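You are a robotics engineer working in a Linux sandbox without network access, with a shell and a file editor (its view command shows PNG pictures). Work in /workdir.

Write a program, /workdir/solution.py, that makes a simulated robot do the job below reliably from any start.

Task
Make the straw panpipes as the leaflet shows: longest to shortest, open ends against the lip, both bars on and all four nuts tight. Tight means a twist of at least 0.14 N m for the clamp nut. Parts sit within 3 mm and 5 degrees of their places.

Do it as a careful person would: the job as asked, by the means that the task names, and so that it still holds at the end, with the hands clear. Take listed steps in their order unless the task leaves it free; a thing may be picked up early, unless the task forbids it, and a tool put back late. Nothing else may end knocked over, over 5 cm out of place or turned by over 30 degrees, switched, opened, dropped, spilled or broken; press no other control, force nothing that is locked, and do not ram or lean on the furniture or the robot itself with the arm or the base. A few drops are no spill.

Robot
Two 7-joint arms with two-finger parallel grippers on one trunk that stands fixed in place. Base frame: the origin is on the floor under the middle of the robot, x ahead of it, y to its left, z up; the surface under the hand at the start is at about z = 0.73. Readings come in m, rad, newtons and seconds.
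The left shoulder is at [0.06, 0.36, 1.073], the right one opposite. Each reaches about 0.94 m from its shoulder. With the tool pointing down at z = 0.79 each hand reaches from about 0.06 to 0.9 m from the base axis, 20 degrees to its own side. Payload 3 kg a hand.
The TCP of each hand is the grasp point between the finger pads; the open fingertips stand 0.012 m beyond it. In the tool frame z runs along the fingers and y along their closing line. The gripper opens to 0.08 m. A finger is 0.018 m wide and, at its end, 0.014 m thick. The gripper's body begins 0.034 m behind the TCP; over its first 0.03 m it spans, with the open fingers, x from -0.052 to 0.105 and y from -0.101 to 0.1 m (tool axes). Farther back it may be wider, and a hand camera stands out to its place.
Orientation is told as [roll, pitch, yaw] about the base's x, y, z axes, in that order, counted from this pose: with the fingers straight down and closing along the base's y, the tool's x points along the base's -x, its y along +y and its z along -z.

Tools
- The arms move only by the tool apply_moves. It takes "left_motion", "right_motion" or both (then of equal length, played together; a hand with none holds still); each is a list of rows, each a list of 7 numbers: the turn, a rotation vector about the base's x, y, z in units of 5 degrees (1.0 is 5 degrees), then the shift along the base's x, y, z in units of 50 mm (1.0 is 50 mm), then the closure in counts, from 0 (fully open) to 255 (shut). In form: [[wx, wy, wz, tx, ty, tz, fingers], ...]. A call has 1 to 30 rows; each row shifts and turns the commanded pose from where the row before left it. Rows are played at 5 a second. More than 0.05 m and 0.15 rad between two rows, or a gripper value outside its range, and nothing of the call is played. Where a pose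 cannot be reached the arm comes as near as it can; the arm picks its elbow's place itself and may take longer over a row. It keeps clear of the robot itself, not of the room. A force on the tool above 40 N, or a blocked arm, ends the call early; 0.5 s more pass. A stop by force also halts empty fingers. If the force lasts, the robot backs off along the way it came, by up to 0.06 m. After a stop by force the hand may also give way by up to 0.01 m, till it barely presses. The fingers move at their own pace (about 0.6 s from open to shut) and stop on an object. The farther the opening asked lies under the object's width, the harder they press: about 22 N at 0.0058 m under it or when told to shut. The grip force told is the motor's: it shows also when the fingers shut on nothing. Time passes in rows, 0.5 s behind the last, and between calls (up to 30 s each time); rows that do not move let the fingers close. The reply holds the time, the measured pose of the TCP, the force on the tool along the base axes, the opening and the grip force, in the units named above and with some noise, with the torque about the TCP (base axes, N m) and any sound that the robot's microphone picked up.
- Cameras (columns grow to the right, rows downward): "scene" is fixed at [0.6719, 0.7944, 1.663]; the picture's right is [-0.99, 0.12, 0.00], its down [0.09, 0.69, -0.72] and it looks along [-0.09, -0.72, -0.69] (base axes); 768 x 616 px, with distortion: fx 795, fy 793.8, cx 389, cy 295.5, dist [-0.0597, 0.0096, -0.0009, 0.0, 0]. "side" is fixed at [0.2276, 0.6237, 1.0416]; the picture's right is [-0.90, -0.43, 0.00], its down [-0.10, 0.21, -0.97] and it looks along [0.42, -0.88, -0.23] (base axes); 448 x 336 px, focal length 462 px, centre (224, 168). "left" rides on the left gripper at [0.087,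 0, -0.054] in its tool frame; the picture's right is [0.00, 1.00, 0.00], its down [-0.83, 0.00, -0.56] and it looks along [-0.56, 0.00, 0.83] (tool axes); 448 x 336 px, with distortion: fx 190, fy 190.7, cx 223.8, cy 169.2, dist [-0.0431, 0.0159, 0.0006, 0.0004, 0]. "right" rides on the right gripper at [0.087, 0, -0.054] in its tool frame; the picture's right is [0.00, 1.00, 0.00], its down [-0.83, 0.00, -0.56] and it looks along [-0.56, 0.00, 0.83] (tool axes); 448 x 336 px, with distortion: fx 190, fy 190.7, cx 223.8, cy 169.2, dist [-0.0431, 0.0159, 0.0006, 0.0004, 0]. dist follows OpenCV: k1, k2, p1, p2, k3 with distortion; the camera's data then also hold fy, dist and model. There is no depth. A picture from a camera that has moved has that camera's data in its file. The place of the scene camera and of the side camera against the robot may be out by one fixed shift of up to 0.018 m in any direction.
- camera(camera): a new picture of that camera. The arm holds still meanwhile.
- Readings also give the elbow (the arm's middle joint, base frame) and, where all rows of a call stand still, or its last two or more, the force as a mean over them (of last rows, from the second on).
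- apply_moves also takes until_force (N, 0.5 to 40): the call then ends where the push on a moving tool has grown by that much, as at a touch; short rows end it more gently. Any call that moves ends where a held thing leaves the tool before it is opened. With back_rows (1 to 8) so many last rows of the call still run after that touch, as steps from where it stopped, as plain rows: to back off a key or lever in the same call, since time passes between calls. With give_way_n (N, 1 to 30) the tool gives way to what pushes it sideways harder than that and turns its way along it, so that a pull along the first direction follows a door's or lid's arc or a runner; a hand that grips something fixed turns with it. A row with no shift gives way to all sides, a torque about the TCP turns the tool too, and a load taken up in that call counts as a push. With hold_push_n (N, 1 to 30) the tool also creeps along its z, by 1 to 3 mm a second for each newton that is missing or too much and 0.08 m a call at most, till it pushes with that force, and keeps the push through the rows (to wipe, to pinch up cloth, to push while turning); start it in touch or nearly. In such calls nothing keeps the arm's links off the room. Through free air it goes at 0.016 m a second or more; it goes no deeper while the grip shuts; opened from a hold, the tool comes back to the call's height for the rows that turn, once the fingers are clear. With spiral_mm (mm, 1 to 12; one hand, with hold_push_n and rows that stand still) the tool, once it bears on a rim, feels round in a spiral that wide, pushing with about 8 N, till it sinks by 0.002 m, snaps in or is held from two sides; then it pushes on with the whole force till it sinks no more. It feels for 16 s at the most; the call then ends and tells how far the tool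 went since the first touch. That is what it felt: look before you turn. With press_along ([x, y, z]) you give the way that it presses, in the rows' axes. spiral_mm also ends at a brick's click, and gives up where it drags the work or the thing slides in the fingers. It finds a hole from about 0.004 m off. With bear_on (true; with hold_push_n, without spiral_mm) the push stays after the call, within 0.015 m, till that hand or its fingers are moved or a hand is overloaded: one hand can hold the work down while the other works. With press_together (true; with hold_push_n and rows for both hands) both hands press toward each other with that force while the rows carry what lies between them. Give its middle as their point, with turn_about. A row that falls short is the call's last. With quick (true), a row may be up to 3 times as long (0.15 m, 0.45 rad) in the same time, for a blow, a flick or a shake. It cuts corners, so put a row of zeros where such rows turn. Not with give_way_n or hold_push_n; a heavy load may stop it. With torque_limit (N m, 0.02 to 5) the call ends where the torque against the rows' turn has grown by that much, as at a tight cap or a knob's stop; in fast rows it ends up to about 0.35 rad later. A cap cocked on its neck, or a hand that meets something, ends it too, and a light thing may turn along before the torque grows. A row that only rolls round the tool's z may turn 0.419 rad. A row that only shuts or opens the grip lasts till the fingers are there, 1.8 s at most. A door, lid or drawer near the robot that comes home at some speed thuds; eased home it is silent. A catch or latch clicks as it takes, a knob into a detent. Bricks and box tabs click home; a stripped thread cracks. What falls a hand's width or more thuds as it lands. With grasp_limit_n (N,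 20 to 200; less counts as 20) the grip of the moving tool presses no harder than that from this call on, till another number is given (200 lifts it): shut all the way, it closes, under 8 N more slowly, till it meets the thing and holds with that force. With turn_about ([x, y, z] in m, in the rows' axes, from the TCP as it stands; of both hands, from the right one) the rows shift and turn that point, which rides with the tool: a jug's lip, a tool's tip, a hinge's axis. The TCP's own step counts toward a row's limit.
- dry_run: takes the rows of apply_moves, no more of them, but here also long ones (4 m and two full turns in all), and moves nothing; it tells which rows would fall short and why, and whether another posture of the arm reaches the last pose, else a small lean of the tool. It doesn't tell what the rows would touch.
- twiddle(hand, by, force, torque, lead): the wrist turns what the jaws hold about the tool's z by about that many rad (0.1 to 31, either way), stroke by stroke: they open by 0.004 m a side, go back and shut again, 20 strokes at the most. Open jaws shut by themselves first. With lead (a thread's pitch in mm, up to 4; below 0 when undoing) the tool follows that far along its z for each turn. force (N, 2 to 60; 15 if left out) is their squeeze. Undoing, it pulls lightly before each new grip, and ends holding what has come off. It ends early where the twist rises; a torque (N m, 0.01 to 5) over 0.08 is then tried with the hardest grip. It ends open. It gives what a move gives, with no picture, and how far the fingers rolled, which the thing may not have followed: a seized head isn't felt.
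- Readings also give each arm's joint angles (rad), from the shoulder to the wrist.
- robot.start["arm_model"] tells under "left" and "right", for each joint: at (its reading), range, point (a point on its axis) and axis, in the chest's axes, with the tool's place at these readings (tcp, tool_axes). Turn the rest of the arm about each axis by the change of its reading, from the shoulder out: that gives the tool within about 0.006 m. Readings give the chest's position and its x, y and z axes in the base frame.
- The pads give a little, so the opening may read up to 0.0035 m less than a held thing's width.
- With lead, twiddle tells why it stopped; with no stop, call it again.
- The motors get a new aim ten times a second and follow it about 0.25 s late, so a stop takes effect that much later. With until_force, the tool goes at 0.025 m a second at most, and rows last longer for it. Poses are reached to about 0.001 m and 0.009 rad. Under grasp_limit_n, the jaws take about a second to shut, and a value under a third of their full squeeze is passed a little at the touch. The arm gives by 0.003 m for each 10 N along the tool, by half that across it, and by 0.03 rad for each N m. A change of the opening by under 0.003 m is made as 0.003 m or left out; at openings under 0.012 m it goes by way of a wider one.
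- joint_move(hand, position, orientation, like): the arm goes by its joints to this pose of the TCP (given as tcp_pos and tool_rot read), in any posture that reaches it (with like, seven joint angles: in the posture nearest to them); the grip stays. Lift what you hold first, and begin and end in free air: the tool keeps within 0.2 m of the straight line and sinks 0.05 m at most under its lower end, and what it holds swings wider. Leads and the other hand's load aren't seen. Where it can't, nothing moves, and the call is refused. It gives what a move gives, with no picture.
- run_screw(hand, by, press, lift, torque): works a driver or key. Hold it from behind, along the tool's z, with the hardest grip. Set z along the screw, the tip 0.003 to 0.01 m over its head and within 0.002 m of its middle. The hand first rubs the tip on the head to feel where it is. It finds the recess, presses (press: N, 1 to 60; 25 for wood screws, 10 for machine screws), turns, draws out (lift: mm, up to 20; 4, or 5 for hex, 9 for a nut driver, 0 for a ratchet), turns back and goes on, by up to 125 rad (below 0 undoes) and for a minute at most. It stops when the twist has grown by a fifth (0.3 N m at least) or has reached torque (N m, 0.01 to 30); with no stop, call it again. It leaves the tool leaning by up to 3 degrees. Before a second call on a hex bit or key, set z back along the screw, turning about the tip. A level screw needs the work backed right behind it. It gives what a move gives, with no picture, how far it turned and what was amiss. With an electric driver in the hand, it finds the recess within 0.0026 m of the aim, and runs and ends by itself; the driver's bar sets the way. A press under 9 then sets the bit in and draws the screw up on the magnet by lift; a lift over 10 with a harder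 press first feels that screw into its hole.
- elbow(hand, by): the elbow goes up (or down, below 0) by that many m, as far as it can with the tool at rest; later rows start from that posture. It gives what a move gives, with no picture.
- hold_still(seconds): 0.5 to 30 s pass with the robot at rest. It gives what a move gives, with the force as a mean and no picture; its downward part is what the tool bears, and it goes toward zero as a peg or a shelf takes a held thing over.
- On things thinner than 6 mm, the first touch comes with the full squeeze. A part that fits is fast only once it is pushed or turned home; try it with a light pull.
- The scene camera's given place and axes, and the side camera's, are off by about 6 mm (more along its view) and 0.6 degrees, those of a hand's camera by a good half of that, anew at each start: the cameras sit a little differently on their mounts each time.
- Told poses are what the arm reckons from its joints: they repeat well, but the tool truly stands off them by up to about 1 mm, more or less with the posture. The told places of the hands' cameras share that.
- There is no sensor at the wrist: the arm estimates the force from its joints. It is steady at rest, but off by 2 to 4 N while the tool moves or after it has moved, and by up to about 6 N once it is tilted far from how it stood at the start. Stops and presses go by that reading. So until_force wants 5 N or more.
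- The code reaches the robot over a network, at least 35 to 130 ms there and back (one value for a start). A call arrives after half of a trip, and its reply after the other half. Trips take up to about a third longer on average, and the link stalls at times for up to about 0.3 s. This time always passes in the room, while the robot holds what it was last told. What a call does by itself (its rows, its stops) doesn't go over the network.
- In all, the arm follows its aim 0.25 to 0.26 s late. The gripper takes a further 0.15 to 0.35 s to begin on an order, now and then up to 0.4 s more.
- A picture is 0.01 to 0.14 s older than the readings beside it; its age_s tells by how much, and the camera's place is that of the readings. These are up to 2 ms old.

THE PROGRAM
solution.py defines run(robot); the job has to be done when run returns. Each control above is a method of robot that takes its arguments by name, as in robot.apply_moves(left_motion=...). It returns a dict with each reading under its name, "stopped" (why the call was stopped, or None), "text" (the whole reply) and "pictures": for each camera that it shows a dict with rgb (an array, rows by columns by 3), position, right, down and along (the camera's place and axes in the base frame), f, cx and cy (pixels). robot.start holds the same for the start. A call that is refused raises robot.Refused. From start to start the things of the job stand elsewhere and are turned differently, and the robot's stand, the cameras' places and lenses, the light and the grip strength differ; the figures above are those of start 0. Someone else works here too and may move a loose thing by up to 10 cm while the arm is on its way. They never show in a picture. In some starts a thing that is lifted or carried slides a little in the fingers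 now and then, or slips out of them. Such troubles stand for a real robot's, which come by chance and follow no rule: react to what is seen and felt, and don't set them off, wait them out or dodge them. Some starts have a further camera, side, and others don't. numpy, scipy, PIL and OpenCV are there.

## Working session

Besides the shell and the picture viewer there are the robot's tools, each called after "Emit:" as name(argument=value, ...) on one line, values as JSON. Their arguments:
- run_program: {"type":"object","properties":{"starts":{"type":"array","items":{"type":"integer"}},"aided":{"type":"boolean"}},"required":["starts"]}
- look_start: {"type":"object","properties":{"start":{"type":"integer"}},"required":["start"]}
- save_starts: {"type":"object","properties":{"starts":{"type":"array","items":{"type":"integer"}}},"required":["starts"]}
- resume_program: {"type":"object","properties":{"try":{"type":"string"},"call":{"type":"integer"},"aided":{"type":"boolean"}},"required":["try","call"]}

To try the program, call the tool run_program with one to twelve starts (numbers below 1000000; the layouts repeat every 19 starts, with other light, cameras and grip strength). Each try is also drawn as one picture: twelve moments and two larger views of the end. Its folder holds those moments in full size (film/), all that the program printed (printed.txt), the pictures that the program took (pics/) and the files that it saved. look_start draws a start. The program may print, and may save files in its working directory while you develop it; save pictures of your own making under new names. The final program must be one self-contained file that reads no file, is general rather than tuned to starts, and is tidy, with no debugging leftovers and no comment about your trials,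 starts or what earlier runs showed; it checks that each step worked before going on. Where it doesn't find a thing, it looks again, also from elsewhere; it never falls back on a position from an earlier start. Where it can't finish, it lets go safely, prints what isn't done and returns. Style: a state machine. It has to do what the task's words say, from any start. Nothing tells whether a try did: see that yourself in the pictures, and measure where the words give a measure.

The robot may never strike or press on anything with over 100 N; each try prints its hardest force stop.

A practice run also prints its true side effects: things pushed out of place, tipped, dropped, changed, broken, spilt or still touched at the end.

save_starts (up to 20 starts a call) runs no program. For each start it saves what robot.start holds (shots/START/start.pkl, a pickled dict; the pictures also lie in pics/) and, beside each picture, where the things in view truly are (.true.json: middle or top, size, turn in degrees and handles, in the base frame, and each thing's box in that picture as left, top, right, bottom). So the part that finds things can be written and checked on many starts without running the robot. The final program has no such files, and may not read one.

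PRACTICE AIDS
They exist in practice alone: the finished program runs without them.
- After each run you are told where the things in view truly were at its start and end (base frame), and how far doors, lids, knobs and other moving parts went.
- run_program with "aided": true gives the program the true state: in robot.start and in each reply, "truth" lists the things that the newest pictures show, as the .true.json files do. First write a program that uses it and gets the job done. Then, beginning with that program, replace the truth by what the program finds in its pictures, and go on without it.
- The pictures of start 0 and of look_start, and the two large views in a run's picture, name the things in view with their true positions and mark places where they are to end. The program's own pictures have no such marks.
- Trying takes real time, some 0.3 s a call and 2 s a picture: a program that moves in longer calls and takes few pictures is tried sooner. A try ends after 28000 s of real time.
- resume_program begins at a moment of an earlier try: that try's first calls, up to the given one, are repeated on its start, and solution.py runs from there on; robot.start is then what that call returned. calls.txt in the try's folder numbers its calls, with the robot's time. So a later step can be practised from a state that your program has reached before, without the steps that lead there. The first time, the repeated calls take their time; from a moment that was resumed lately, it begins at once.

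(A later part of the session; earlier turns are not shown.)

View /tmp/m0.png

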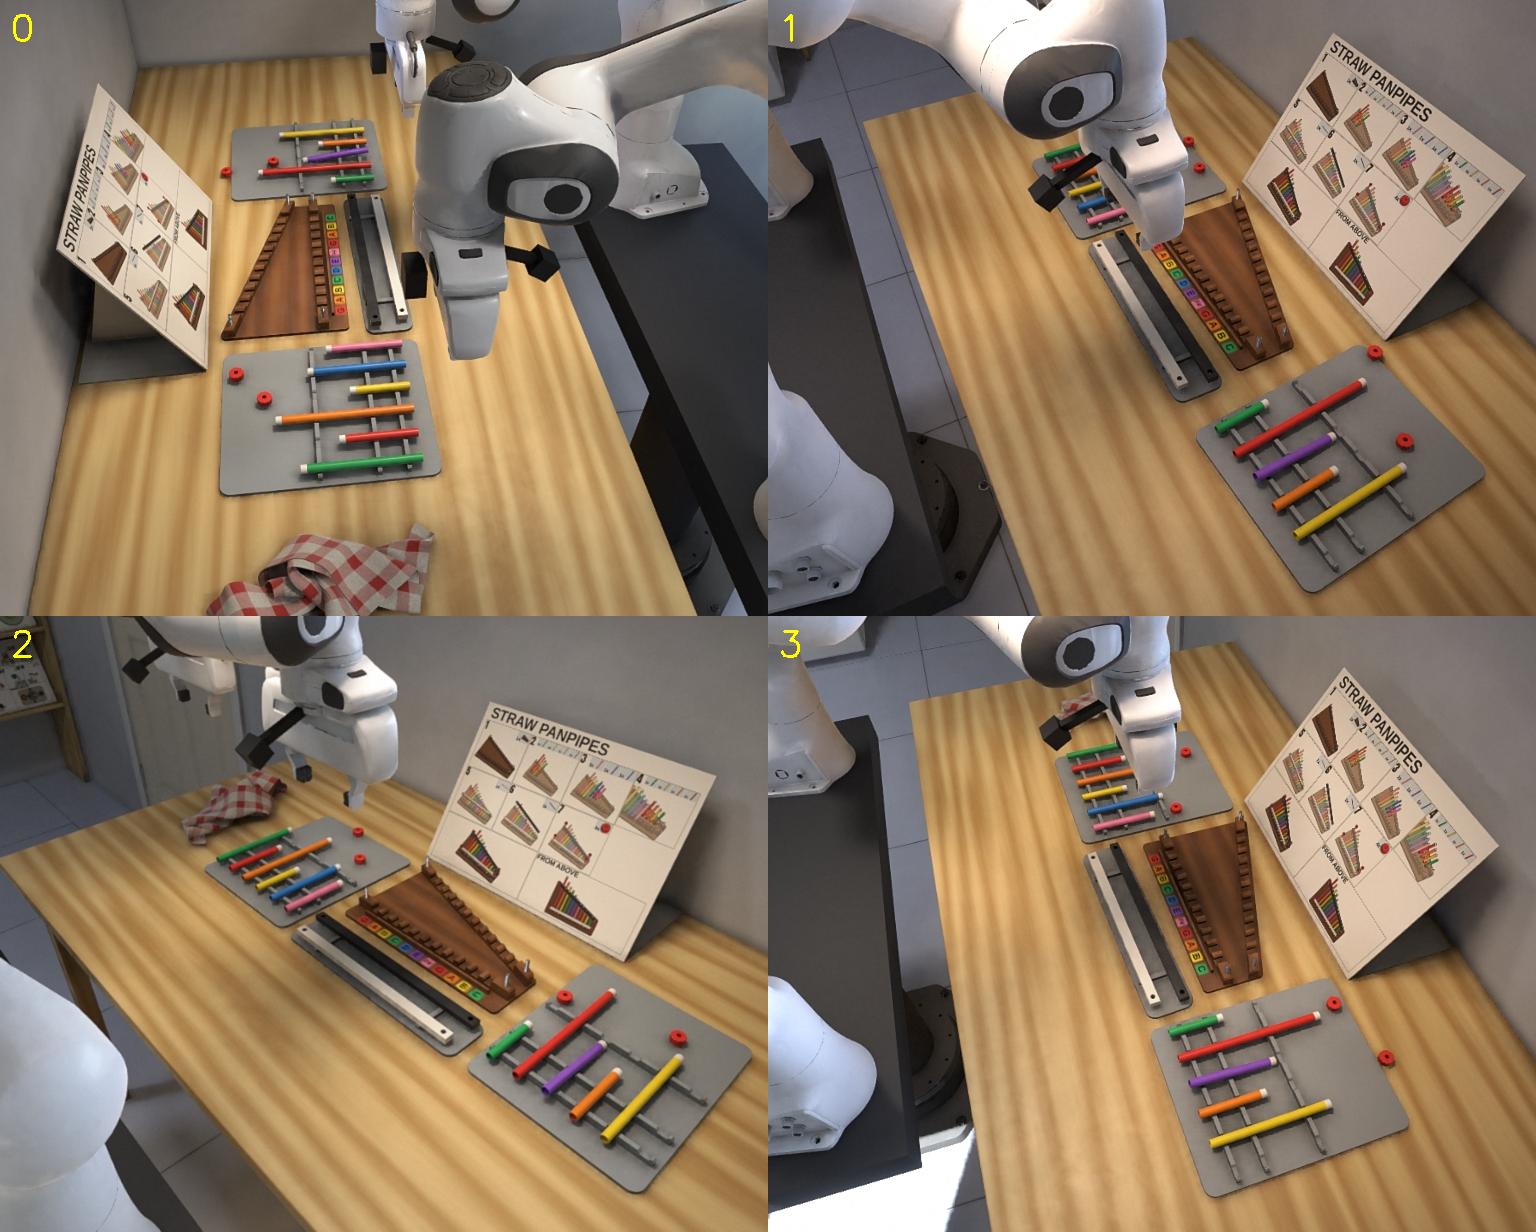

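View /tmp/m1.png

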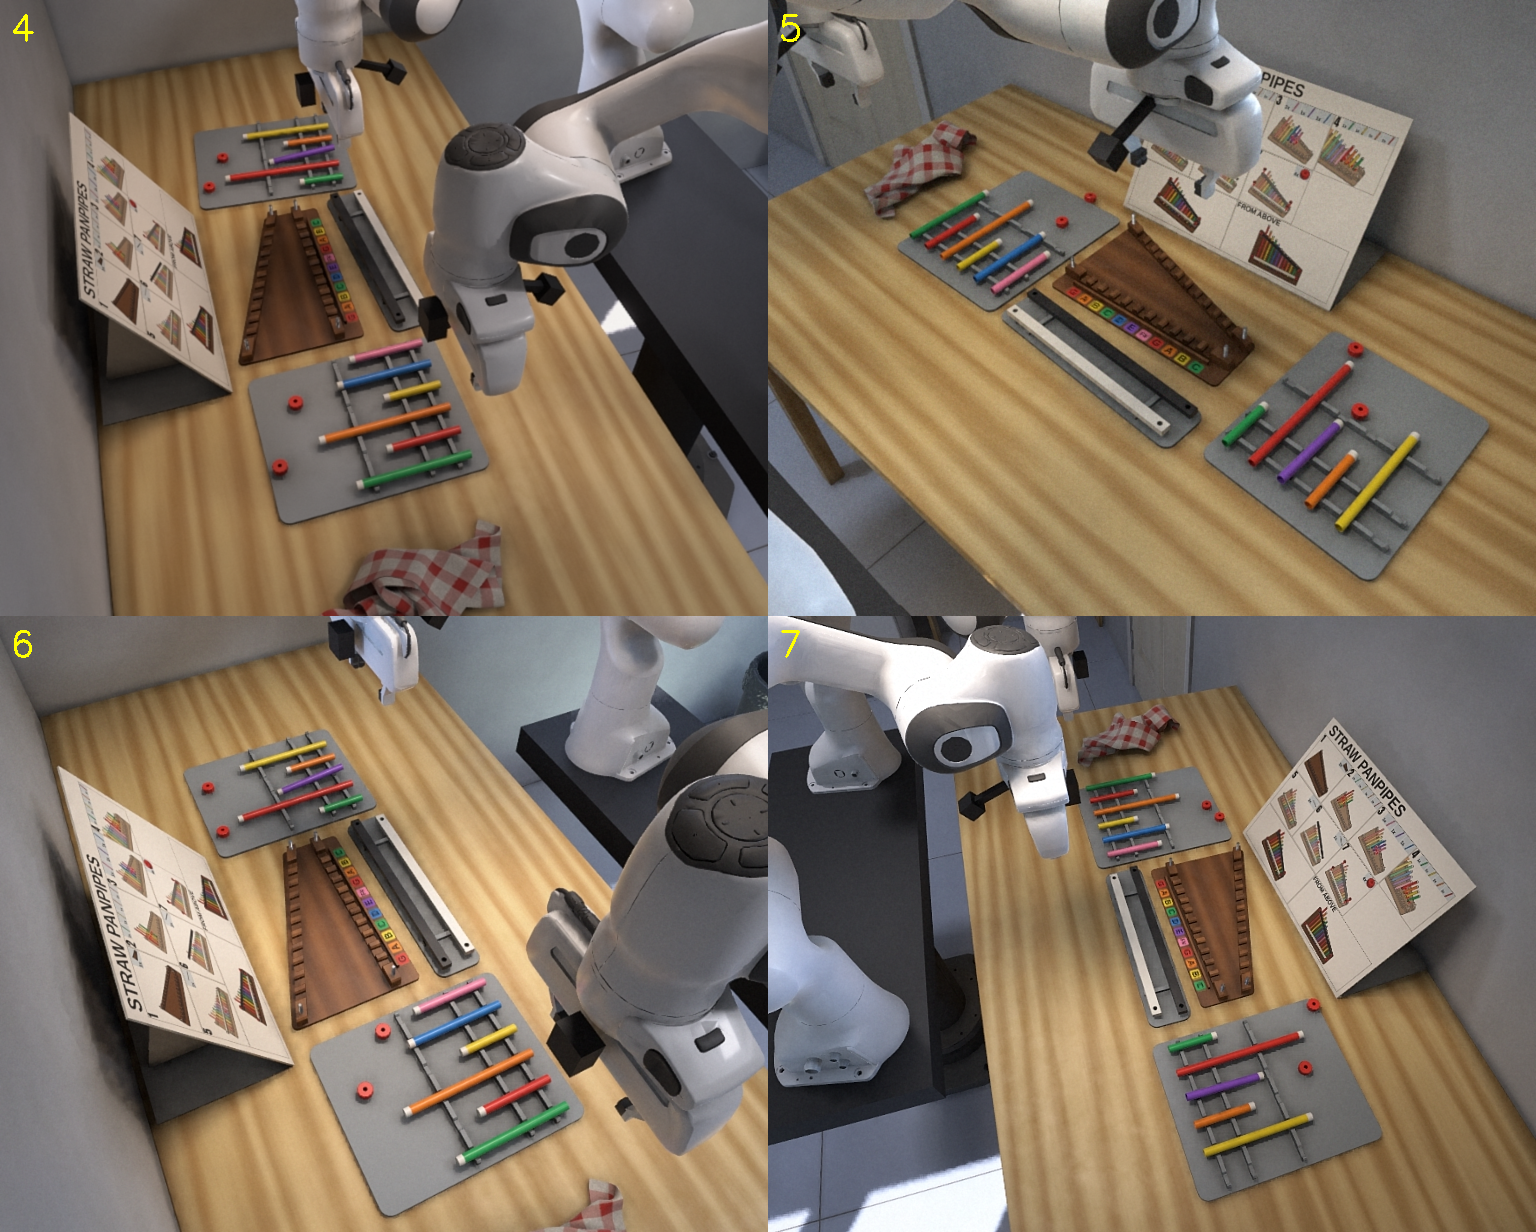

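View /tmp/m2.png

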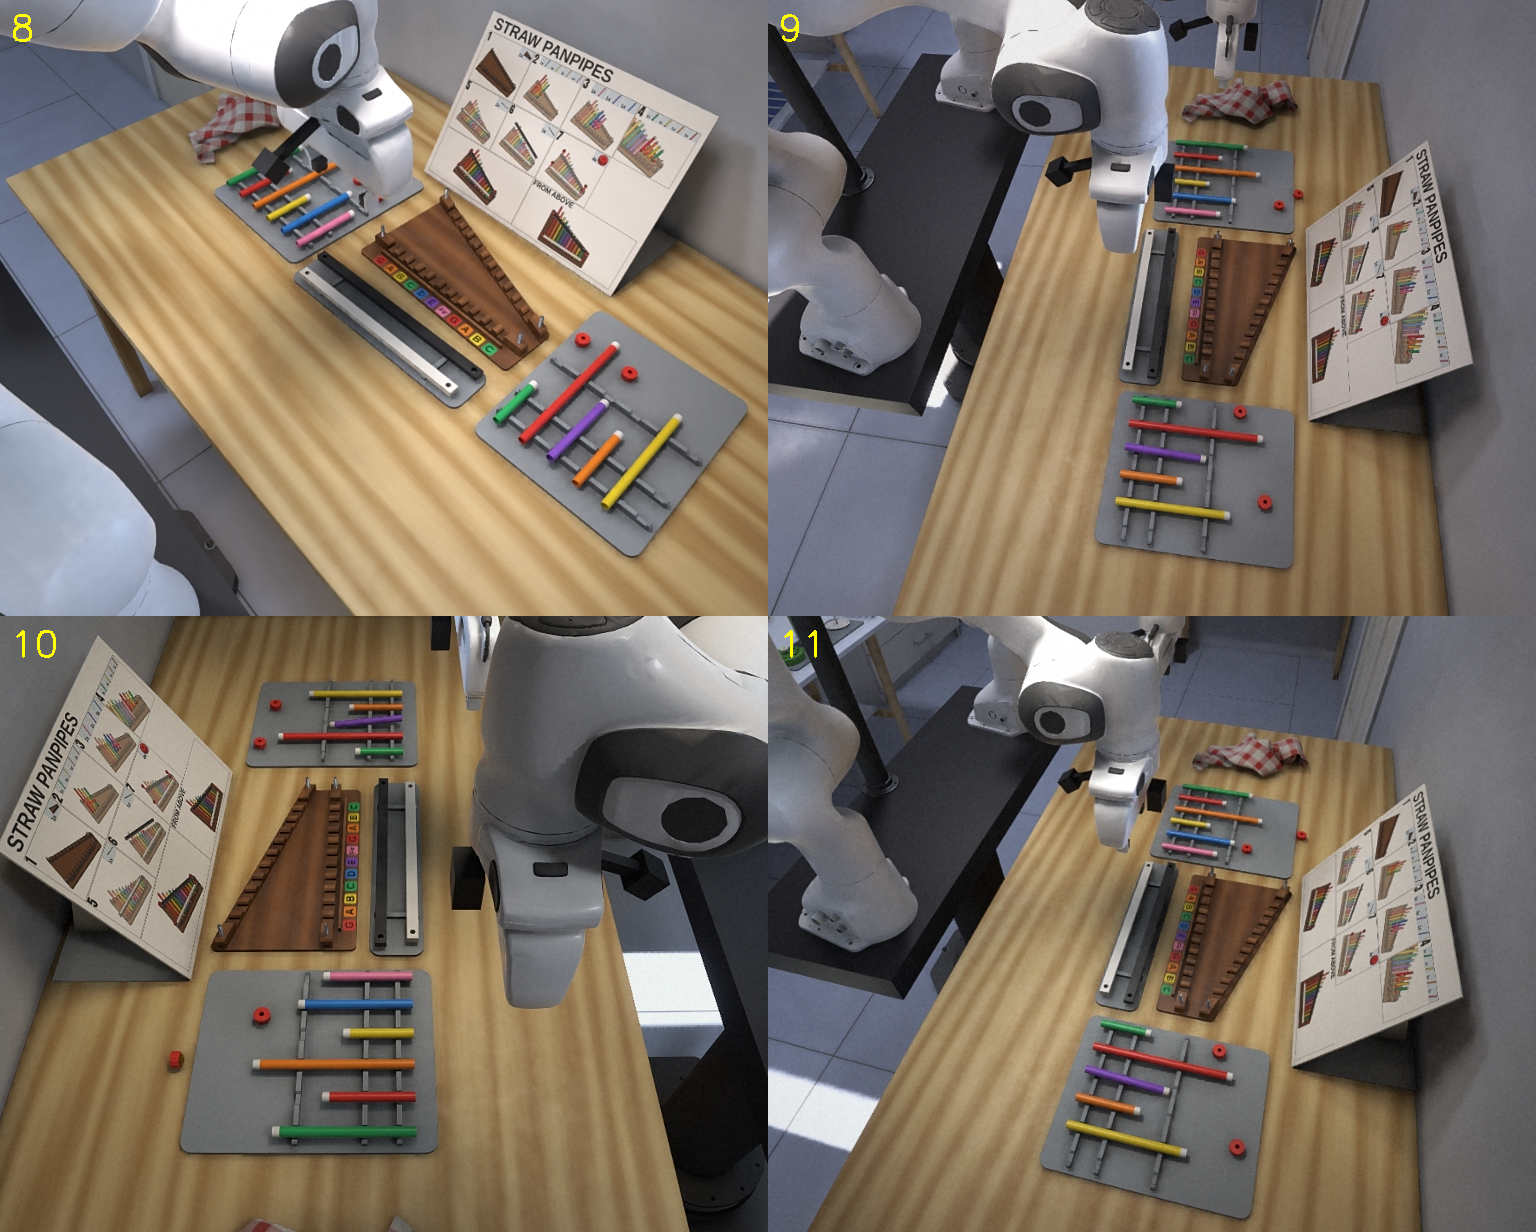

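View /tmp/m3.png

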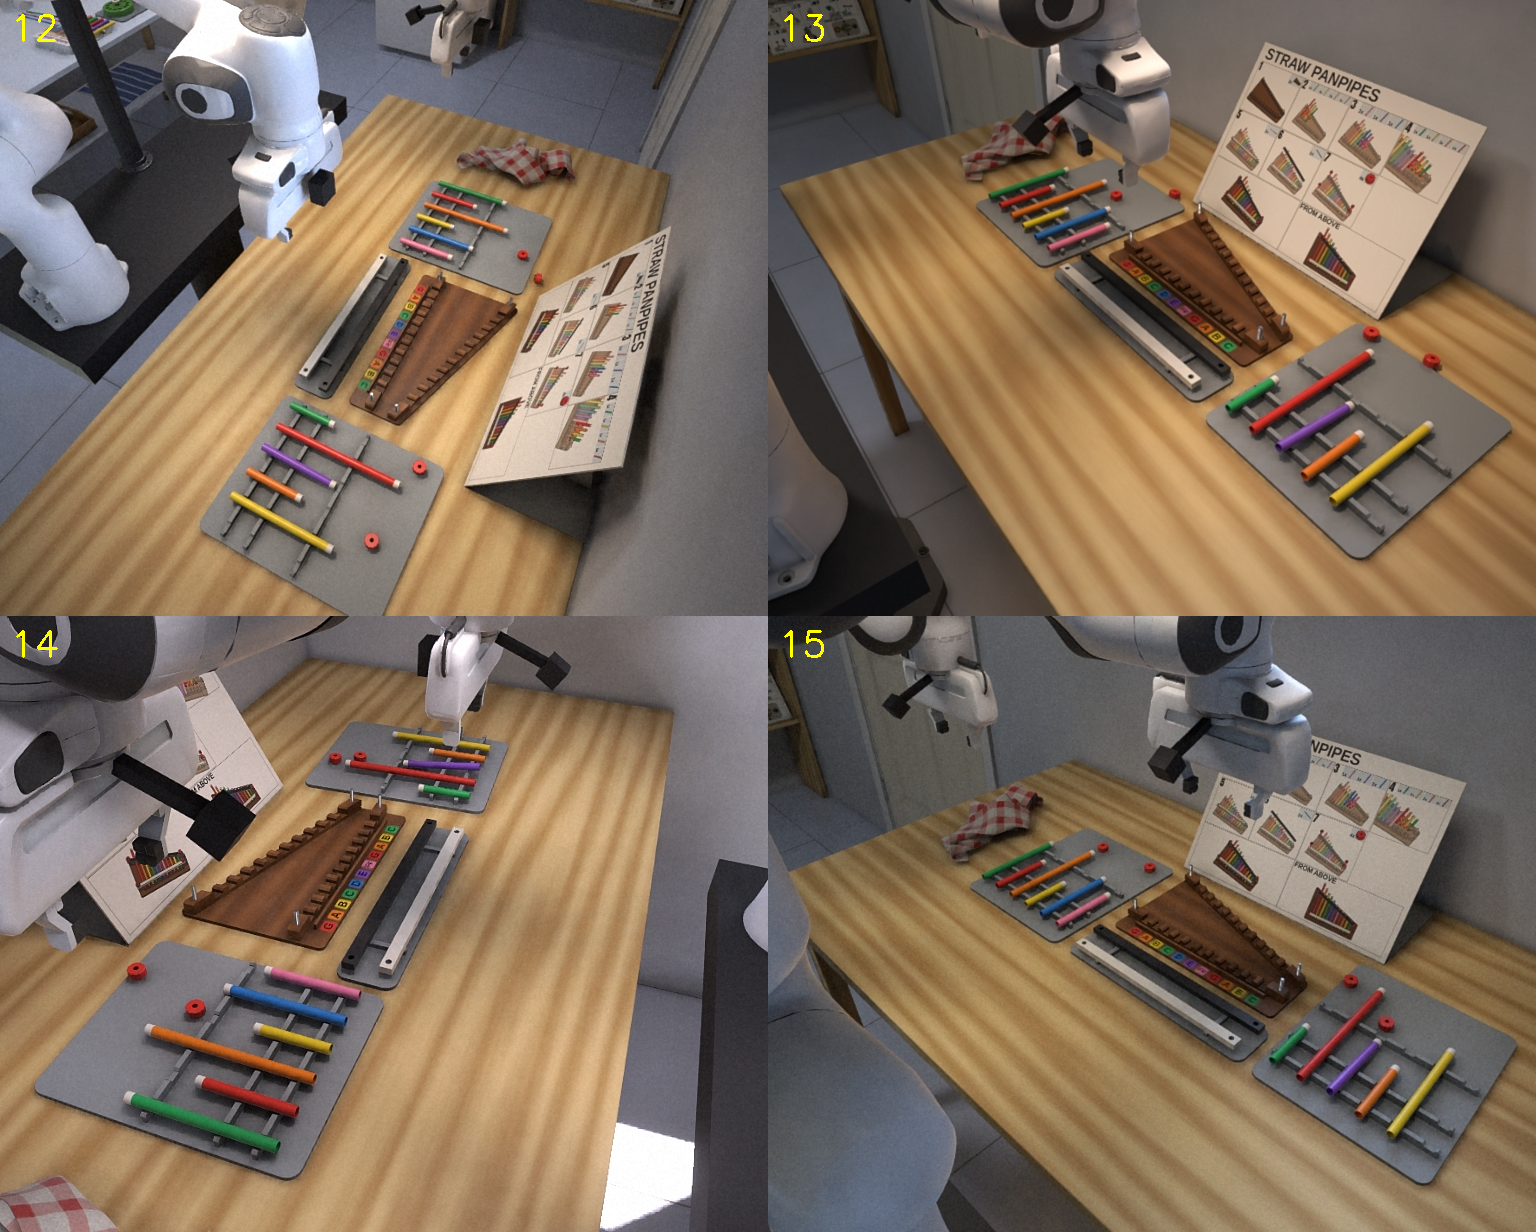

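```bash
cd /workdir; cat > /tmp/a.py <<'E'
import pickle, json, cv2, numpy as np, glob
for i in range(19):
    T={}
    for f in glob.glob(f'shots/{i}/pics/*.true.json'):
        for x in json.load(open(f))['things']:
            T[(x['name'],tuple(x['centre']))]=x
    print('==',i)
    st=sorted([x for x in T.values() if 'straw' in x['name']],key=lambda x:-x['size'][2])
    print(' '.join('%.0f,%.0f,%.0f%s'%(*(np.array(x['centre'][:2])*1000),x['yaw']+90,'' if x['tilt']==90 else '/T%d'%x['tilt']) for x in st))
    print(' '.join('%s %.0f,%.0f,%.0f y%.0f t%d'%(x['name'][-3:],*(np.array(x['centre'])*1000),x['yaw']+90,x['tilt']) for x in T.values() if 'straw' not in x['name']))
E
python3 /tmp/a.py
```

```text
== 0
652,-478,1 643,121,0 631,-605,1 628,205,0 619,37,0 608,-521,1/T97 604,-5,0 600,163,0 592,-563,1 589,79,0 583,-437,1
ame 724,-220,752 y0 t0 bar 541,-220,748 y2 t0 bar 585,-219,748 y2 t0 nut 798,25,743 y0 t0 nut 824,-501,738 y43 t12
== 1
653,-494,4 643,121,0 639,-621,4 628,205,0 619,37,0 612,-538,4/T97 604,-5,0 600,163,0 598,-582,4 589,79,0 582,-456,4
ame 724,-220,752 y0 t0 bar 538,-218,748 y-1 t0 bar 582,-219,748 y-1 t0 nut 795,45,743 y-80 t0 nut 812,-451,743 y-18 t0
== 2
656,-477,0 643,121,0 633,-603,0 628,205,0 619,37,0 612,-519,0/T97 604,-5,0 600,163,0 595,-561,0 589,79,0 587,-435,0
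ame 724,-220,752 y0 t0 bar 533,-220,748 y0 t0 bar 577,-220,748 y0 t0 nut 743,38,743 y173 t0 nut 711,-434,743 y5 t0
== 3
656,-477,0 643,121,0 633,-603,0 628,205,0 619,37,0 612,-519,0/T97 604,-5,0 600,163,0 595,-561,0 589,79,0 587,-435,0
ame 724,-220,752 y0 t0 bar 534,-224,748 y3 t0 bar 578,-222,748 y3 t0 nut 708,1,743 y52 t0 nut 798,-465,743 y0 t0
== 4
661,-490,-5 643,121,0 627,-613,-5 628,205,0 619,37,0 613,-528,-5/T97 604,-5,0 600,163,0 593,-568,-5 589,79,0 596,-442,-5
ame 724,-220,752 y0 t0 bar 530,-227,748 y4 t0 bar 574,-224,748 y4 t0 nut 758,44,743 y106 t0 nut 804,-490,743 y-5 t0
== 5
656,-491,-4 643,121,0 626,-615,-4 628,205,0 619,37,0 610,-530,-4/T97 604,-5,0 600,163,0 590,-571,-4 589,79,0 590,-445,-4
ame 725,-209,752 y0 t0 bar 529,-214,748 y-4 t0 bar 573,-217,748 y-4 t0 nut 740,43,743 y202 t0 nut 799,-488,743 y-4 t0
== 6
656,-477,0 643,121,0 633,-603,0 628,205,0 619,37,0 612,-519,0/T97 604,-5,0 600,163,0 595,-561,0 589,79,0 587,-435,0
ame 724,-220,752 y0 t0 bar 538,-219,748 y0 t0 bar 582,-218,748 y0 t0 nut 714,1,743 y39 t0 nut 798,-465,743 y0 t0
== 7
653,-583,1 643,21,0 632,-709,1 628,105,0 619,-63,0 610,-625,1/T97 604,-105,0 600,63,0 593,-668,1 590,-21,0 584,-542,1
ame 724,-320,752 y0 t0 bar 543,-319,748 y0 t0 bar 587,-319,748 y0 t0 nut 809,-64,743 y167 t0 nut 806,-537,743 y130 t0
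== 8
653,-481,3 643,121,0 637,-608,3 628,205,0 619,37,0 611,-526,3/T97 604,-5,0 600,163,0 596,-569,3 589,79,0 582,-443,3
ame 722,-233,752 y0 t0 bar 525,-217,748 y3 t0 bar 569,-215,748 y3 t0 nut 727,4,743 y3 t0 nut 737,-436,743 y-5 t0
== 9
656,-477,0 643,121,0 633,-603,0 628,205,0 619,37,0 612,-519,0/T97 604,-5,0 600,163,0 595,-561,0 589,79,0 587,-435,0
ame 724,-220,752 y0 t0 bar 526,-224,748 y1 t0 bar 570,-223,748 y1 t0 nut 786,41,743 y234 t0 nut 727,-433,743 y207 t0
== 10
710,-506,0 694,121,0 686,-631,0 678,205,0 669,37,0 666,-547,0/T97 654,-5,0 651,163,0 648,-589,0 640,79,0 641,-463,0
ame 773,-220,752 y0 t0 bar 592,-224,748 y-1 t0 bar 636,-224,748 y-1 t0 nut 789,51,743 y151 t0 nut 852,-494,743 y0 t0
== 11
656,-527,0 643,71,0 633,-653,0 628,155,0 619,-13,0 612,-569,0/T97 604,-55,0 600,113,0 595,-611,0 589,29,0 587,-485,0
ame 724,-270,752 y0 t0 bar 533,-270,748 y0 t0 bar 577,-270,748 y0 t0 nut 720,-18,743 y-46 t0 nut 739,-487,743 y89 t0
== 12
656,-427,0 643,171,0 633,-553,0 628,255,0 619,87,0 612,-469,0/T97 604,45,0 600,213,0 595,-511,0 589,129,0 587,-385,0
ame 724,-170,752 y0 t0 bar 533,-170,748 y0 t0 bar 577,-170,748 y0 t0 nut 837,80,740 y8 t90 nut 781,-386,743 y102 t0
== 13
656,-577,0 644,21,0 633,-703,0 628,105,0 619,-63,0 612,-619,0/T97 604,-105,0 601,63,0 595,-661,0 590,-21,0 587,-535,0
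ame 723,-320,752 y0 t0 bar 542,-319,748 y0 t0 bar 586,-318,748 y0 t0 nut 827,-77,738 y76 t12 nut 802,-549,743 y225 t0
== 14
654,-558,3 643,71,0 637,-685,3 628,155,0 619,-13,0 612,-603,3/T97 604,-55,0 600,113,0 597,-645,3 589,29,0 583,-520,3
ame 723,-288,752 y0 t0 bar 533,-263,748 y0 t0 bar 577,-263,748 y0 t0 nut 807,-6,743 y-14 t0 nut 791,-571,743 y95 t0
== 15
656,-477,0 643,121,0 633,-603,0 628,205,0 619,37,0 612,-519,0/T97 604,-5,0 600,163,0 595,-561,0 589,79,0 587,-435,0
ame 724,-220,752 y0 t0 bar 540,-224,748 y0 t0 bar 584,-225,748 y0 t0 nut 783,9,743 y260 t0 nut 758,-430,743 y178 t0
== 16
660,-438,1 644,171,0 640,-564,1 628,255,0 619,87,0 617,-481,1/T97 604,45,0 601,213,0 601,-523,1 590,129,0 591,-397,1
ame 723,-170,752 y0 t0 bar 533,-170,748 y0 t0 bar 577,-170,748 y0 t0 nut 722,88,743 y79 t0 nut 789,-402,743 y-76 t0
== 17
656,-477,0 643,121,0 633,-603,0 628,205,0 619,37,0 612,-519,0/T97 604,-5,0 600,163,0 595,-561,0 589,79,0 587,-435,0
ame 724,-220,752 y0 t0 bar 533,-220,748 y0 t0 bar 577,-220,748 y0 t0 nut 764,15,743 y206 t0 nut 811,-452,743 y241 t0
== 18
706,-377,0 693,221,0 683,-503,0 678,305,0 669,137,0 662,-419,0/T97 654,95,0 650,263,0 645,-461,0 639,179,0 637,-335,0
ame 773,-120,752 y0 t0 bar 586,-116,748 y-2 t0 bar 630,-118,748 y-2 t0 nut 817,107,743 y131 t0 nut 834,-330,743 y-57 t0
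```

```bash
mkdir -p /workdir/dev; cd /workdir; cat > solution.py <<'E'
import numpy as np, time, pickle
from scipy.spatial.transform import Rotation as Ro
R0=np.diag([-1.,1,-1])
def rot(r,p,y): return Ro.from_euler('xyz',[r,p,y],degrees=True).as_matrix()@R0
class A:
    def __init__(s,robot): s.r=robot; s.last=robot.start; s.n=0; s.pics=[]
    def pose(s,h): return np.array(s.last[h+'_tcp_pos']), Ro.from_euler('xyz',s.last[h+'_tool_rot']).as_matrix()@R0
    def go(s,h,p,R,g=0,**k):
        p0,Ra=s.pose(h); d=np.array(p)-p0; w=Ro.from_matrix(R@Ra.T).as_rotvec()
        n=int(max(1,np.ceil(np.linalg.norm(d)/0.04),np.ceil(np.linalg.norm(w)/0.12)))
        rows=[[*(w/n/np.radians(5)),*(d/n/0.05),g]]*n
        t=time.time(); s.last=s.r.apply_moves(**{h+'_motion':[list(map(float,r)) for r in rows]},**k)
        print('go',h,np.round(p,4),'->',s.last[h+'_tcp_pos'],s.last[h+'_tool_rot'],s.last['stopped'],list(s.last['pictures']),round(time.time()-t,2),s.last['t'])
    def cam(s,h):
        t=time.time(); r=s.r.camera(camera=h); s.pics.append((h,r)); s.last=r
        print('cam',h,round(time.time()-t,2),r['t'],list(r['pictures']))
def run(robot):
    a=A(robot)
    print([m for m in dir(robot) if not m.startswith('_')])
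    a.go('left',[0.45,0.35,1.05],rot(0,0,0))
    print(a.last['text']); print(a.last.keys())
    for p,r in [([0.70,-0.22,0.95],(0,0,0)),([0.80,-0.14,0.93],(0,-30,0)),([0.80,-0.30,0.93],(0,-30,0)),
                ([0.72,-0.22,0.90],(0,15,0)),([0.70,-0.13,0.82],(0,0,0)),([0.70,-0.31,0.82],(0,0,0)),([0.77,-0.12,0.81],(0,0,0)),
                ([0.59,-0.11,0.81],(0,0,0)),([0.59,-0.33,0.81],(0,0,0)),([0.62,-0.52,0.84],(0,0,0)),([0.76,-0.51,0.81],(0,0,0)),([0.62,-0.22,0.9],(0,0,0))]:
        a.go('right',p,rot(*r)); a.cam('right')
    print(a.last['text'])
    a.go('right',[0.6,-0.1,0.9],rot(0,0,0)); a.cam('side'); a.cam('scene')
    for p,r in [([0.812,-0.07,0.78],(0,0,0)),([0.86,-0.07,0.78],(0,0,0)),([0.86,-0.07,0.78],(0,-20,20))]:
        p0,Ra=a.pose('right'); d=np.array(p)-p0; w=Ro.from_matrix(rot(*r)@Ra.T).as_rotvec()
        print(robot.dry_run(right_motion=[[*map(float,w/np.radians(5)),*map(float,d/0.05),0]])['text'])
    pickle.dump(a.pics,open('pics1.pkl','wb'))
E
```

```text
(no output)
```

Emit:
run_program(starts=[0])

```text
start 0: the program crashed; ended at 4 s after 3 calls; force stops 0; side effects: none; picture: runs/002_start0/film.png
truly, at the start (base frame, m): panpipe frame middle [0.724, -0.22, 0.752], turned -90.0 degrees; long straw pipe middle [0.652, -0.478, 0.75], turned -89.0 degrees; long straw pipe middle [0.643, 0.121, 0.75], turned -90.0 degrees; long straw pipe middle [0.631, -0.605, 0.75], turned -89.0 degrees; long straw pipe middle [0.628, 0.205, 0.75], turned -90.0 degrees; long straw pipe middle [0.619, 0.037, 0.75], turned -90.0 degrees; long straw pipe middle [0.608, -0.521, 0.749], turned -89.0 degrees; long straw pipe middle [0.604, -0.005, 0.75], turned -90.0 degrees; short straw pipe middle [0.6, 0.163, 0.75],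 turned -90.0 degrees; short straw pipe middle [0.592, -0.563, 0.75], turned -89.0 degrees; short straw pipe middle [0.589, 0.079, 0.75], turned -90.0 degrees; short straw pipe middle [0.583, -0.437, 0.75], turned -89.0 degrees; clamp bar middle [0.541, -0.22, 0.748], turned -88.0 degrees; clamp bar middle [0.585, -0.219, 0.748], turned -88.0 degrees; clamp nut middle [0.798, 0.025, 0.743], turned -90.0 degrees; clamp nut middle [0.824, -0.501, 0.738], turned -47.0 degrees
truly, at the end (base frame, m): panpipe frame middle [0.724, -0.22, 0.752], turned -90.0 degrees; long straw pipe middle [0.652, -0.478, 0.75], turned -89.0 degrees; long straw pipe middle [0.643, 0.121, 0.75], turned -90.0 degrees; long straw pipe middle [0.631, -0.605, 0.75], turned -89.0 degrees; long straw pipe middle [0.628, 0.205, 0.75], turned -90.0 degrees; long straw pipe middle [0.619, 0.037, 0.75], turned -90.0 degrees; long straw pipe middle [0.608, -0.521, 0.749], turned -89.0 degrees; long straw pipe middle [0.604, -0.005, 0.75], turned -90.0 degrees; short straw pipe middle [0.6, 0.163, 0.75], turned -90.0 degrees; short straw pipe middle [0.592, -0.563, 0.75], turned -89.0 degrees; short straw pipe middle [0.589, 0.079, 0.75], turned -90.0 degrees; short straw pipe middle [0.583, -0.437, 0.75], turned -89.0 degrees; clamp bar middle [0.541, -0.22, 0.748], turned -88.0 degrees; clamp bar middle [0.585, -0.219, 0.748], turned -88.0 degrees; clamp nut middle [0.798, 0.025, 0.743], turned -90.0 degrees; clamp nut middle [0.824, -0.501, 0.738], turned -47.0 degrees
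['Refused', 'start']
go left [0.45 0.35 1.05] -> [0.4511, 0.3496, 1.0499] [0.0, 0.0, 0.0] None [] 1.29 2.1
t: 2.1
left_tcp_pos: [0.4511, 0.3496, 1.0499]
left_tool_rot: [0.0, 0.0, 0.0]
left_contact_force: [-1.5, 1.7, 1.0]
left_torque: [-0.16, -0.14, -0.07]
left_grip_width: 0.0801
left_gripper_force: 0.1
left_joint angles: [0.065, -0.457, -0.035, 2.594, -0.019, 1.005, 0.042]
left_elbow: [-0.0048, 0.367, 1.393]
right_tcp_pos: [0.5068, -0.3067, 1.0048]
right_tool_rot: [0.0, 0.0, 0.0]
right_contact_force: [0.1, -0.2, -0.1]
right_torque: [0.02, -0.01, 0.05]
right_grip_width: 0.0801
right_gripper_force: 0.1
right_joint angles: [0.038, -0.204, 0.08, 2.484, 0.021, 0.862, 0.103]
right_elbow: [0.076, -0.3528, 1.3993]
left joints allow a turn about the tool's z of: [4.538, -2.967]
chest position: [0.0001, -0.0002, 1.073]
chest axes: [[1.0, 0.0001, -0.0001], [-0.0001, 1.0, 0.0], [0.0001, 0.0, 1.0]]
dict_keys(['stopped', 'text', 't', 'left_tcp_pos', 'left_tool_rot', 'left_contact_force', 'left_torque', 'left_grip_width', 'left_gripper_force', 'left_joint angles', 'left_elbow', 'right_tcp_pos', 'right_tool_rot', 'right_contact_force', 'right_torque', 'right_grip_width', 'right_gripper_force', 'right_joint angles', 'right_elbow', "left joints allow a turn about the tool's z of", 'chest position', 'chest axes', 'pictures'])
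go right [ 0.7  -0.22  0.95] -> [0.6994, -0.2199, 0.9502] [-0.002, 0.004, 0.0] None [] 1.09 3.9
Traceback (most recent call last):
  File "solution.py", line 25, in run
    a.go('right',p,rot(*r)); a.cam('right')
                             ~~~~~^^^^^^^^^
  File "solution.py", line 16, in cam
    print('cam',h,round(time.time()-t,2),r['t'],list(r['pictures']))
                                         ~^^^^^
KeyError: 't'
```

```bash
cd /workdir; python3 - <<'E'
s=open('solution.py').read()
s=s.replace("s.pics.append((h,r)); s.last=r","s.pics.append((h,r,s.last))").replace("r['t'],list(r['pictures']))","list(r),r['text'][:200])")
open('solution.py','w').write(s)
E
```

```text
(no output)
```

Emit:
run_program(starts=[0], aided=true)

```text
start 0: the program ran to its end; ended at 27 s after 31 calls; force stops 0; side effects: none; picture: runs/003_start0/film.png
truly, at the start (base frame, m): panpipe frame middle [0.724, -0.22, 0.752], turned -90.0 degrees; long straw pipe middle [0.652, -0.478, 0.75], turned -89.0 degrees; long straw pipe middle [0.643, 0.121, 0.75], turned -90.0 degrees; long straw pipe middle [0.631, -0.605, 0.75], turned -89.0 degrees; long straw pipe middle [0.628, 0.205, 0.75], turned -90.0 degrees; long straw pipe middle [0.619, 0.037, 0.75], turned -90.0 degrees; long straw pipe middle [0.608, -0.521, 0.749], turned -89.0 degrees; long straw pipe middle [0.604, -0.005, 0.75], turned -90.0 degrees; short straw pipe middle [0.6, 0.163, 0.75], turned -90.0 degrees; short straw pipe middle [0.592, -0.563, 0.75], turned -89.0 degrees; short straw pipe middle [0.589, 0.079, 0.75], turned -90.0 degrees; short straw pipe middle [0.583, -0.437, 0.75], turned -89.0 degrees; clamp bar middle [0.541, -0.22, 0.748], turned -88.0 degrees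; clamp bar middle [0.585, -0.219, 0.748], turned -88.0 degrees; clamp nut middle [0.798, 0.025, 0.743], turned -90.0 degrees; clamp nut middle [0.824, -0.501, 0.738], turned -47.0 degrees
truly, at the end (base frame, m): panpipe frame middle [0.724, -0.22, 0.752], turned -90.0 degrees; long straw pipe middle [0.652, -0.478, 0.75], turned -89.0 degrees; long straw pipe middle [0.643, 0.121, 0.75], turned -90.0 degrees; long straw pipe middle [0.631, -0.605, 0.75], turned -89.0 degrees; long straw pipe middle [0.628, 0.205, 0.75], turned -90.0 degrees; long straw pipe middle [0.619, 0.037, 0.75], turned -90.0 degrees; long straw pipe middle [0.608, -0.521, 0.749], turned -89.0 degrees; long straw pipe middle [0.604, -0.005, 0.75], turned -90.0 degrees; short straw pipe middle [0.6, 0.163, 0.75], turned -90.0 degrees; short straw pipe middle [0.592, -0.563, 0.75], turned -89.0 degrees; short straw pipe middle [0.589, 0.079, 0.75], turned -90.0 degrees; short straw pipe middle [0.583, -0.437, 0.75], turned -89.0 degrees; clamp bar middle [0.541, -0.22, 0.748], turned -88.0 degrees; clamp bar middle [0.585, -0.219, 0.748], turned -88.0 degrees; clamp nut middle [0.798, 0.025, 0.743], turned -90.0 degrees; clamp nut middle [0.824, -0.501, 0.738], turned -47.0 degrees
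['stopped', 'text', 'taken', 'truth', 'pictures'] taken
go right [ 0.77 -0.12  0.81] -> [0.7701, -0.122, 0.8098] [-0.002, -0.003, -0.005] None [] 1.54 15.4
cam right 0.47 ['stopped', 'text', 'taken', 'truth', 'pictures'] taken
go right [ 0.59 -0.11  0.81] -> [0.5906, -0.1091, 0.8098] [-0.001, -0.001, 0.003] None [] 1.46 17.9
cam right 0.71 ['stopped', 'text', 'taken', 'truth', 'pictures'] taken
go right [ 0.59 -0.33  0.81] -> [0.5899, -0.3297, 0.8097] [0.002, -0.004, 0.005] None [] 1.11 19.7
cam right 0.42 ['stopped', 'text', 'taken', 'truth', 'pictures'] taken
go right [ 0.62 -0.52  0.84] -> [0.6205, -0.5199, 0.8401] [0.003, 0.007, -0.002] None [] 1.0 21.3
cam right 0.53 ['stopped', 'text', 'taken', 'truth', 'pictures'] taken
go right [ 0.76 -0.51  0.81] -> [0.7592, -0.5106, 0.81] [0.0, 0.004, -0.003] None [] 0.95 22.8
cam right 0.42 ['stopped', 'text', 'taken', 'truth', 'pictures'] taken
go right [ 0.62 -0.22  0.9 ] -> [0.6195, -0.2195, 0.9004] [-0.004, -0.007, 0.003] None [] 1.56 25.2
cam right 0.71 ['stopped', 'text', 'taken', 'truth', 'pictures'] taken
t: 25.2
left_tcp_pos: [0.4499, 0.3489, 1.0505]
left_tool_rot: [0.0, 0.0, 0.0]
left_contact_force: [0.2, 2.3, 1.0]
left_torque: [-0.22, 0.07, 0.11]
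left_grip_width: 0.0801
left_gripper_force: 0.1
left_joint angles: [0.065, -0.461, -0.035, 2.595, -0.019, 1.007, 0.044]
left_elbow: [-0.006, 0.3671, 1.3929]
right_tcp_pos: [0.6195, -0.2195, 0.9004]
right_tool_rot: [-0.004, -0.007, 0.003]
right_contact_force: [-2.0, -0.9, -0.3]
right_torque: [0.13, -0.06, 0.13]
right_grip_width: 0.0801
right_gripper_force: 0.1
right_joint angles: [0.047, 0.325, 0.202, 2.122, -0.106, 0.698, 0.318]
right_elbow: [0.2361, -0.335, 1.3469]
right joints allow a turn about the tool's z of: [1.92, -4.538]
chest position: [0.0001, -0.0004, 1.073]
chest axes: [[1.0, 0.0, -0.0001], [0.0, 1.0, 0.0002], [0.0001, -0.0002, 1.0]]
go right [ 0.6 -0.1  0.9] -> [0.5998, -0.1, 0.8993] [-0.004, -0.005, 0.004] None [] 0.89 26.6
cam side 0.36 ['stopped', 'text', 'taken', 'truth', 'pictures'] taken
cam scene 0.85 ['stopped', 'text', 'taken', 'truth', 'pictures'] taken
right hand would fall short: row 1 (row 1: the arm is stretched; short by 0.005 m and 0.0 rad; no clear posture reaches the last pose from here; it does with the tool turned by [0.367, -0.367, 0.0] rad about the base axes)
right hand would fall short: row 1 (row 1: the arm is stretched; short by 0.054 m and 0.0 rad; no clear posture reaches the last pose from here)
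every row is in reach
```

```bash
cd /workdir; ls . runs/003_start0 runs/003_start0/*/; cat runs/003_start0/calls.txt | head -20; head -20 runs/003_start0/printed.txt; cat > /tmp/a.py <<'E'
import pickle,cv2,numpy as np,glob
P=pickle.load(open(glob.glob('runs/003_start0/**/pics1.pkl',recursive=True)[0],'rb'))
ims=[cv2.resize(p[1]['pictures'][p[0]]['rgb'][...,::-1],None,fx=2,fy=2,interpolation=cv2.INTER_CUBIC) for p in P[:12]]
for k in range(3):
    cv2.imwrite(f'/tmp/m{k}.png',np.vstack([np.hstack(ims[4*k:4*k+2]),np.hstack(ims[4*k+2:4*k+4])]))
print(P[4][1]['truth'])
E
python3 /tmp/a.py
```

```text
.:
dev
pics
runs
shots
solution.py
start0

runs/003_start0:
calls.txt
film
film.png
pics
pics1.pkl
printed.txt
solution.py

runs/003_start0/film/:
00_0s.png
01_7s.png
02_7s.png
03_13s.png
04_13s.png
05_18s.png
06_18s.png
07_25s.png
08_25s.png
09_27s.png
10_27s.png
11_27s.png

runs/003_start0/pics/:
000_left.json
000_left.png
000_right.json
000_right.png
000_scene.json
000_scene.png
000_side.json
000_side.png
003_right.json
003_right.png
005_right.json
005_right.png
008_right.json
008_right.png
010_right.json
010_right.png
012_right.json
012_right.png
015_right.json
015_right.png
017_right.json
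017_right.png
020_right.json
020_right.png
022_right.json
022_right.png
024_right.json
024_right.png
026_right.json
026_right.png
029_right.json
029_right.png
031_side.json
031_side.png
032_scene.json
032_scene.png
1 1.4 s apply_moves
2 3.1 s apply_moves
3 3.2 s camera
4 4.9 s apply_moves
5 4.9 s camera
6 6.5 s apply_moves
7 6.6 s camera
8 8.7 s apply_moves
9 8.8 s camera
10 10.1 s apply_moves
11 10.2 s camera
12 12.7 s apply_moves
13 12.9 s camera
14 15.4 s apply_moves
15 15.5 s camera
16 17.9 s apply_moves
17 17.9 s camera
18 19.7 s apply_moves
19 19.8 s camera
20 21.3 s apply_moves
['Refused', 'start']
go left [0.45 0.35 1.05] -> [0.4501, 0.3494, 1.0502] [-0.002, -0.002, 0.0] None [] 0.87 1.4
t: 1.4
left_tcp_pos: [0.4501, 0.3494, 1.0502]
left_tool_rot: [-0.002, -0.002, 0.0]
left_contact_force: [-0.4, 1.2, 1.2]
left_torque: [-0.15, -0.05, -0.05]
left_grip_width: 0.0801
left_gripper_force: 0.1
left_joint angles: [0.065, -0.463, -0.037, 2.597, -0.016, 1.005, 0.04]
left_elbow: [-0.0068, 0.367, 1.393]
right_tcp_pos: [0.5069, -0.3065, 1.0046]
right_tool_rot: [0.0, 0.001, 0.0]
right_contact_force: [0.2, 0.2, 0.4]
right_torque: [-0.03, 0.0, 0.03]
right_grip_width: 0.0801
right_gripper_force: 0.1
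right_joint angles: [0.038, -0.204, 0.08, 2.484, 0.023, 0.862, 0.103]
right_elbow: [0.076, -0.3528, 1.3993]
left joints allow a turn about the tool's z of: [4.538, -2.967]
[{'name': 'panpipe frame', 'centre': [0.724, -0.22, 0.752], 'size': [0.324, 0.203, 0.045], 'yaw': -90.0, 'tilt': 0, 'foot_top_z': [0.73, 0.775]}, {'name': 'long straw pipe', 'centre': [0.652, -0.478, 0.75], 'size': [0.012, 0.012, 0.219], 'yaw': -89.0, 'tilt': 90, 'foot_top_z': [0.744, 0.756]}, {'name': 'long straw pipe', 'centre': [0.643, 0.121, 0.75], 'size': [0.012, 0.012, 0.195], 'yaw': -90.0, 'tilt': 90, 'foot_top_z': [0.744, 0.756]}, {'name': 'long straw pipe', 'centre': [0.631, -0.605, 0.75], 'size': [0.012, 0.012, 0.174], 'yaw': -89.0, 'tilt': 90, 'foot_top_z': [0.744, 0.756]}, {'name': 'long straw pipe', 'centre': [0.628, 0.205, 0.75], 'size': [0.012, 0.012, 0.164], 'yaw': -90.0, 'tilt': 90, 'foot_top_z': [0.744, 0.756]}, {'name': 'long straw pipe', 'centre': [0.619, 0.037, 0.75], 'size': [0.012, 0.012, 0.146], 'yaw': -90.0, 'tilt': 90, 'foot_top_z': [0.744, 0.756]}, {'name': 'long straw pipe', 'centre': [0.608, -0.521, 0.749], 'size': [0.012, 0.012, 0.13], 'yaw': -89.0, 'tilt': 97, 'foot_top_z': [0.736, 0.763]}, {'name': 'long straw pipe', 'centre': [0.604, -0.005, 0.75], 'size': [0.012, 0.012, 0.116], 'yaw': -90.0, 'tilt': 90, 'foot_top_z': [0.744, 0.756]}, {'name': 'short straw pipe', 'centre': [0.6, 0.163, 0.75], 'size': [0.012, 0.012, 0.109], 'yaw': -90.0, 'tilt': 90, 'foot_top_z': [0.744, 0.756]}, {'name': 'short straw pipe', 'centre': [0.592, -0.563, 0.75], 'size': [0.012, 0.012, 0.097], 'yaw': -89.0, 'tilt': 90, 'foot_top_z': [0.744, 0.756]}, {'name': 'short straw pipe', 'centre': [0.589, 0.079, 0.75], 'size': [0.012, 0.012, 0.087], 'yaw': -90.0, 'tilt': 90, 'foot_top_z': [0.744, 0.756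]}, {'name': 'short straw pipe', 'centre': [0.583, -0.437, 0.75], 'size': [0.012, 0.012, 0.082], 'yaw': -89.0, 'tilt': 90, 'foot_top_z': [0.744, 0.756]}, {'name': 'clamp bar', 'centre': [0.541, -0.22, 0.748], 'size': [0.318, 0.016, 0.01], 'yaw': -88.0, 'tilt': 0, 'foot_top_z': [0.743, 0.753]}, {'name': 'clamp bar', 'centre': [0.585, -0.219, 0.748], 'size': [0.334, 0.016, 0.01], 'yaw': -88.0, 'tilt': 0, 'foot_top_z': [0.743, 0.753]}, {'name': 'clamp nut', 'centre': [0.798, 0.025, 0.743], 'size': [0.022, 0.022, 0.014], 'yaw': -90.0, 'tilt': 0, 'foot_top_z': [0.736, 0.75]}, {'name': 'clamp nut', 'centre': [0.824, -0.501, 0.738], 'size': [0.022, 0.022, 0.014], 'yaw': -47.0, 'tilt': 12, 'foot_top_z': [0.728, 0.748]}]
```

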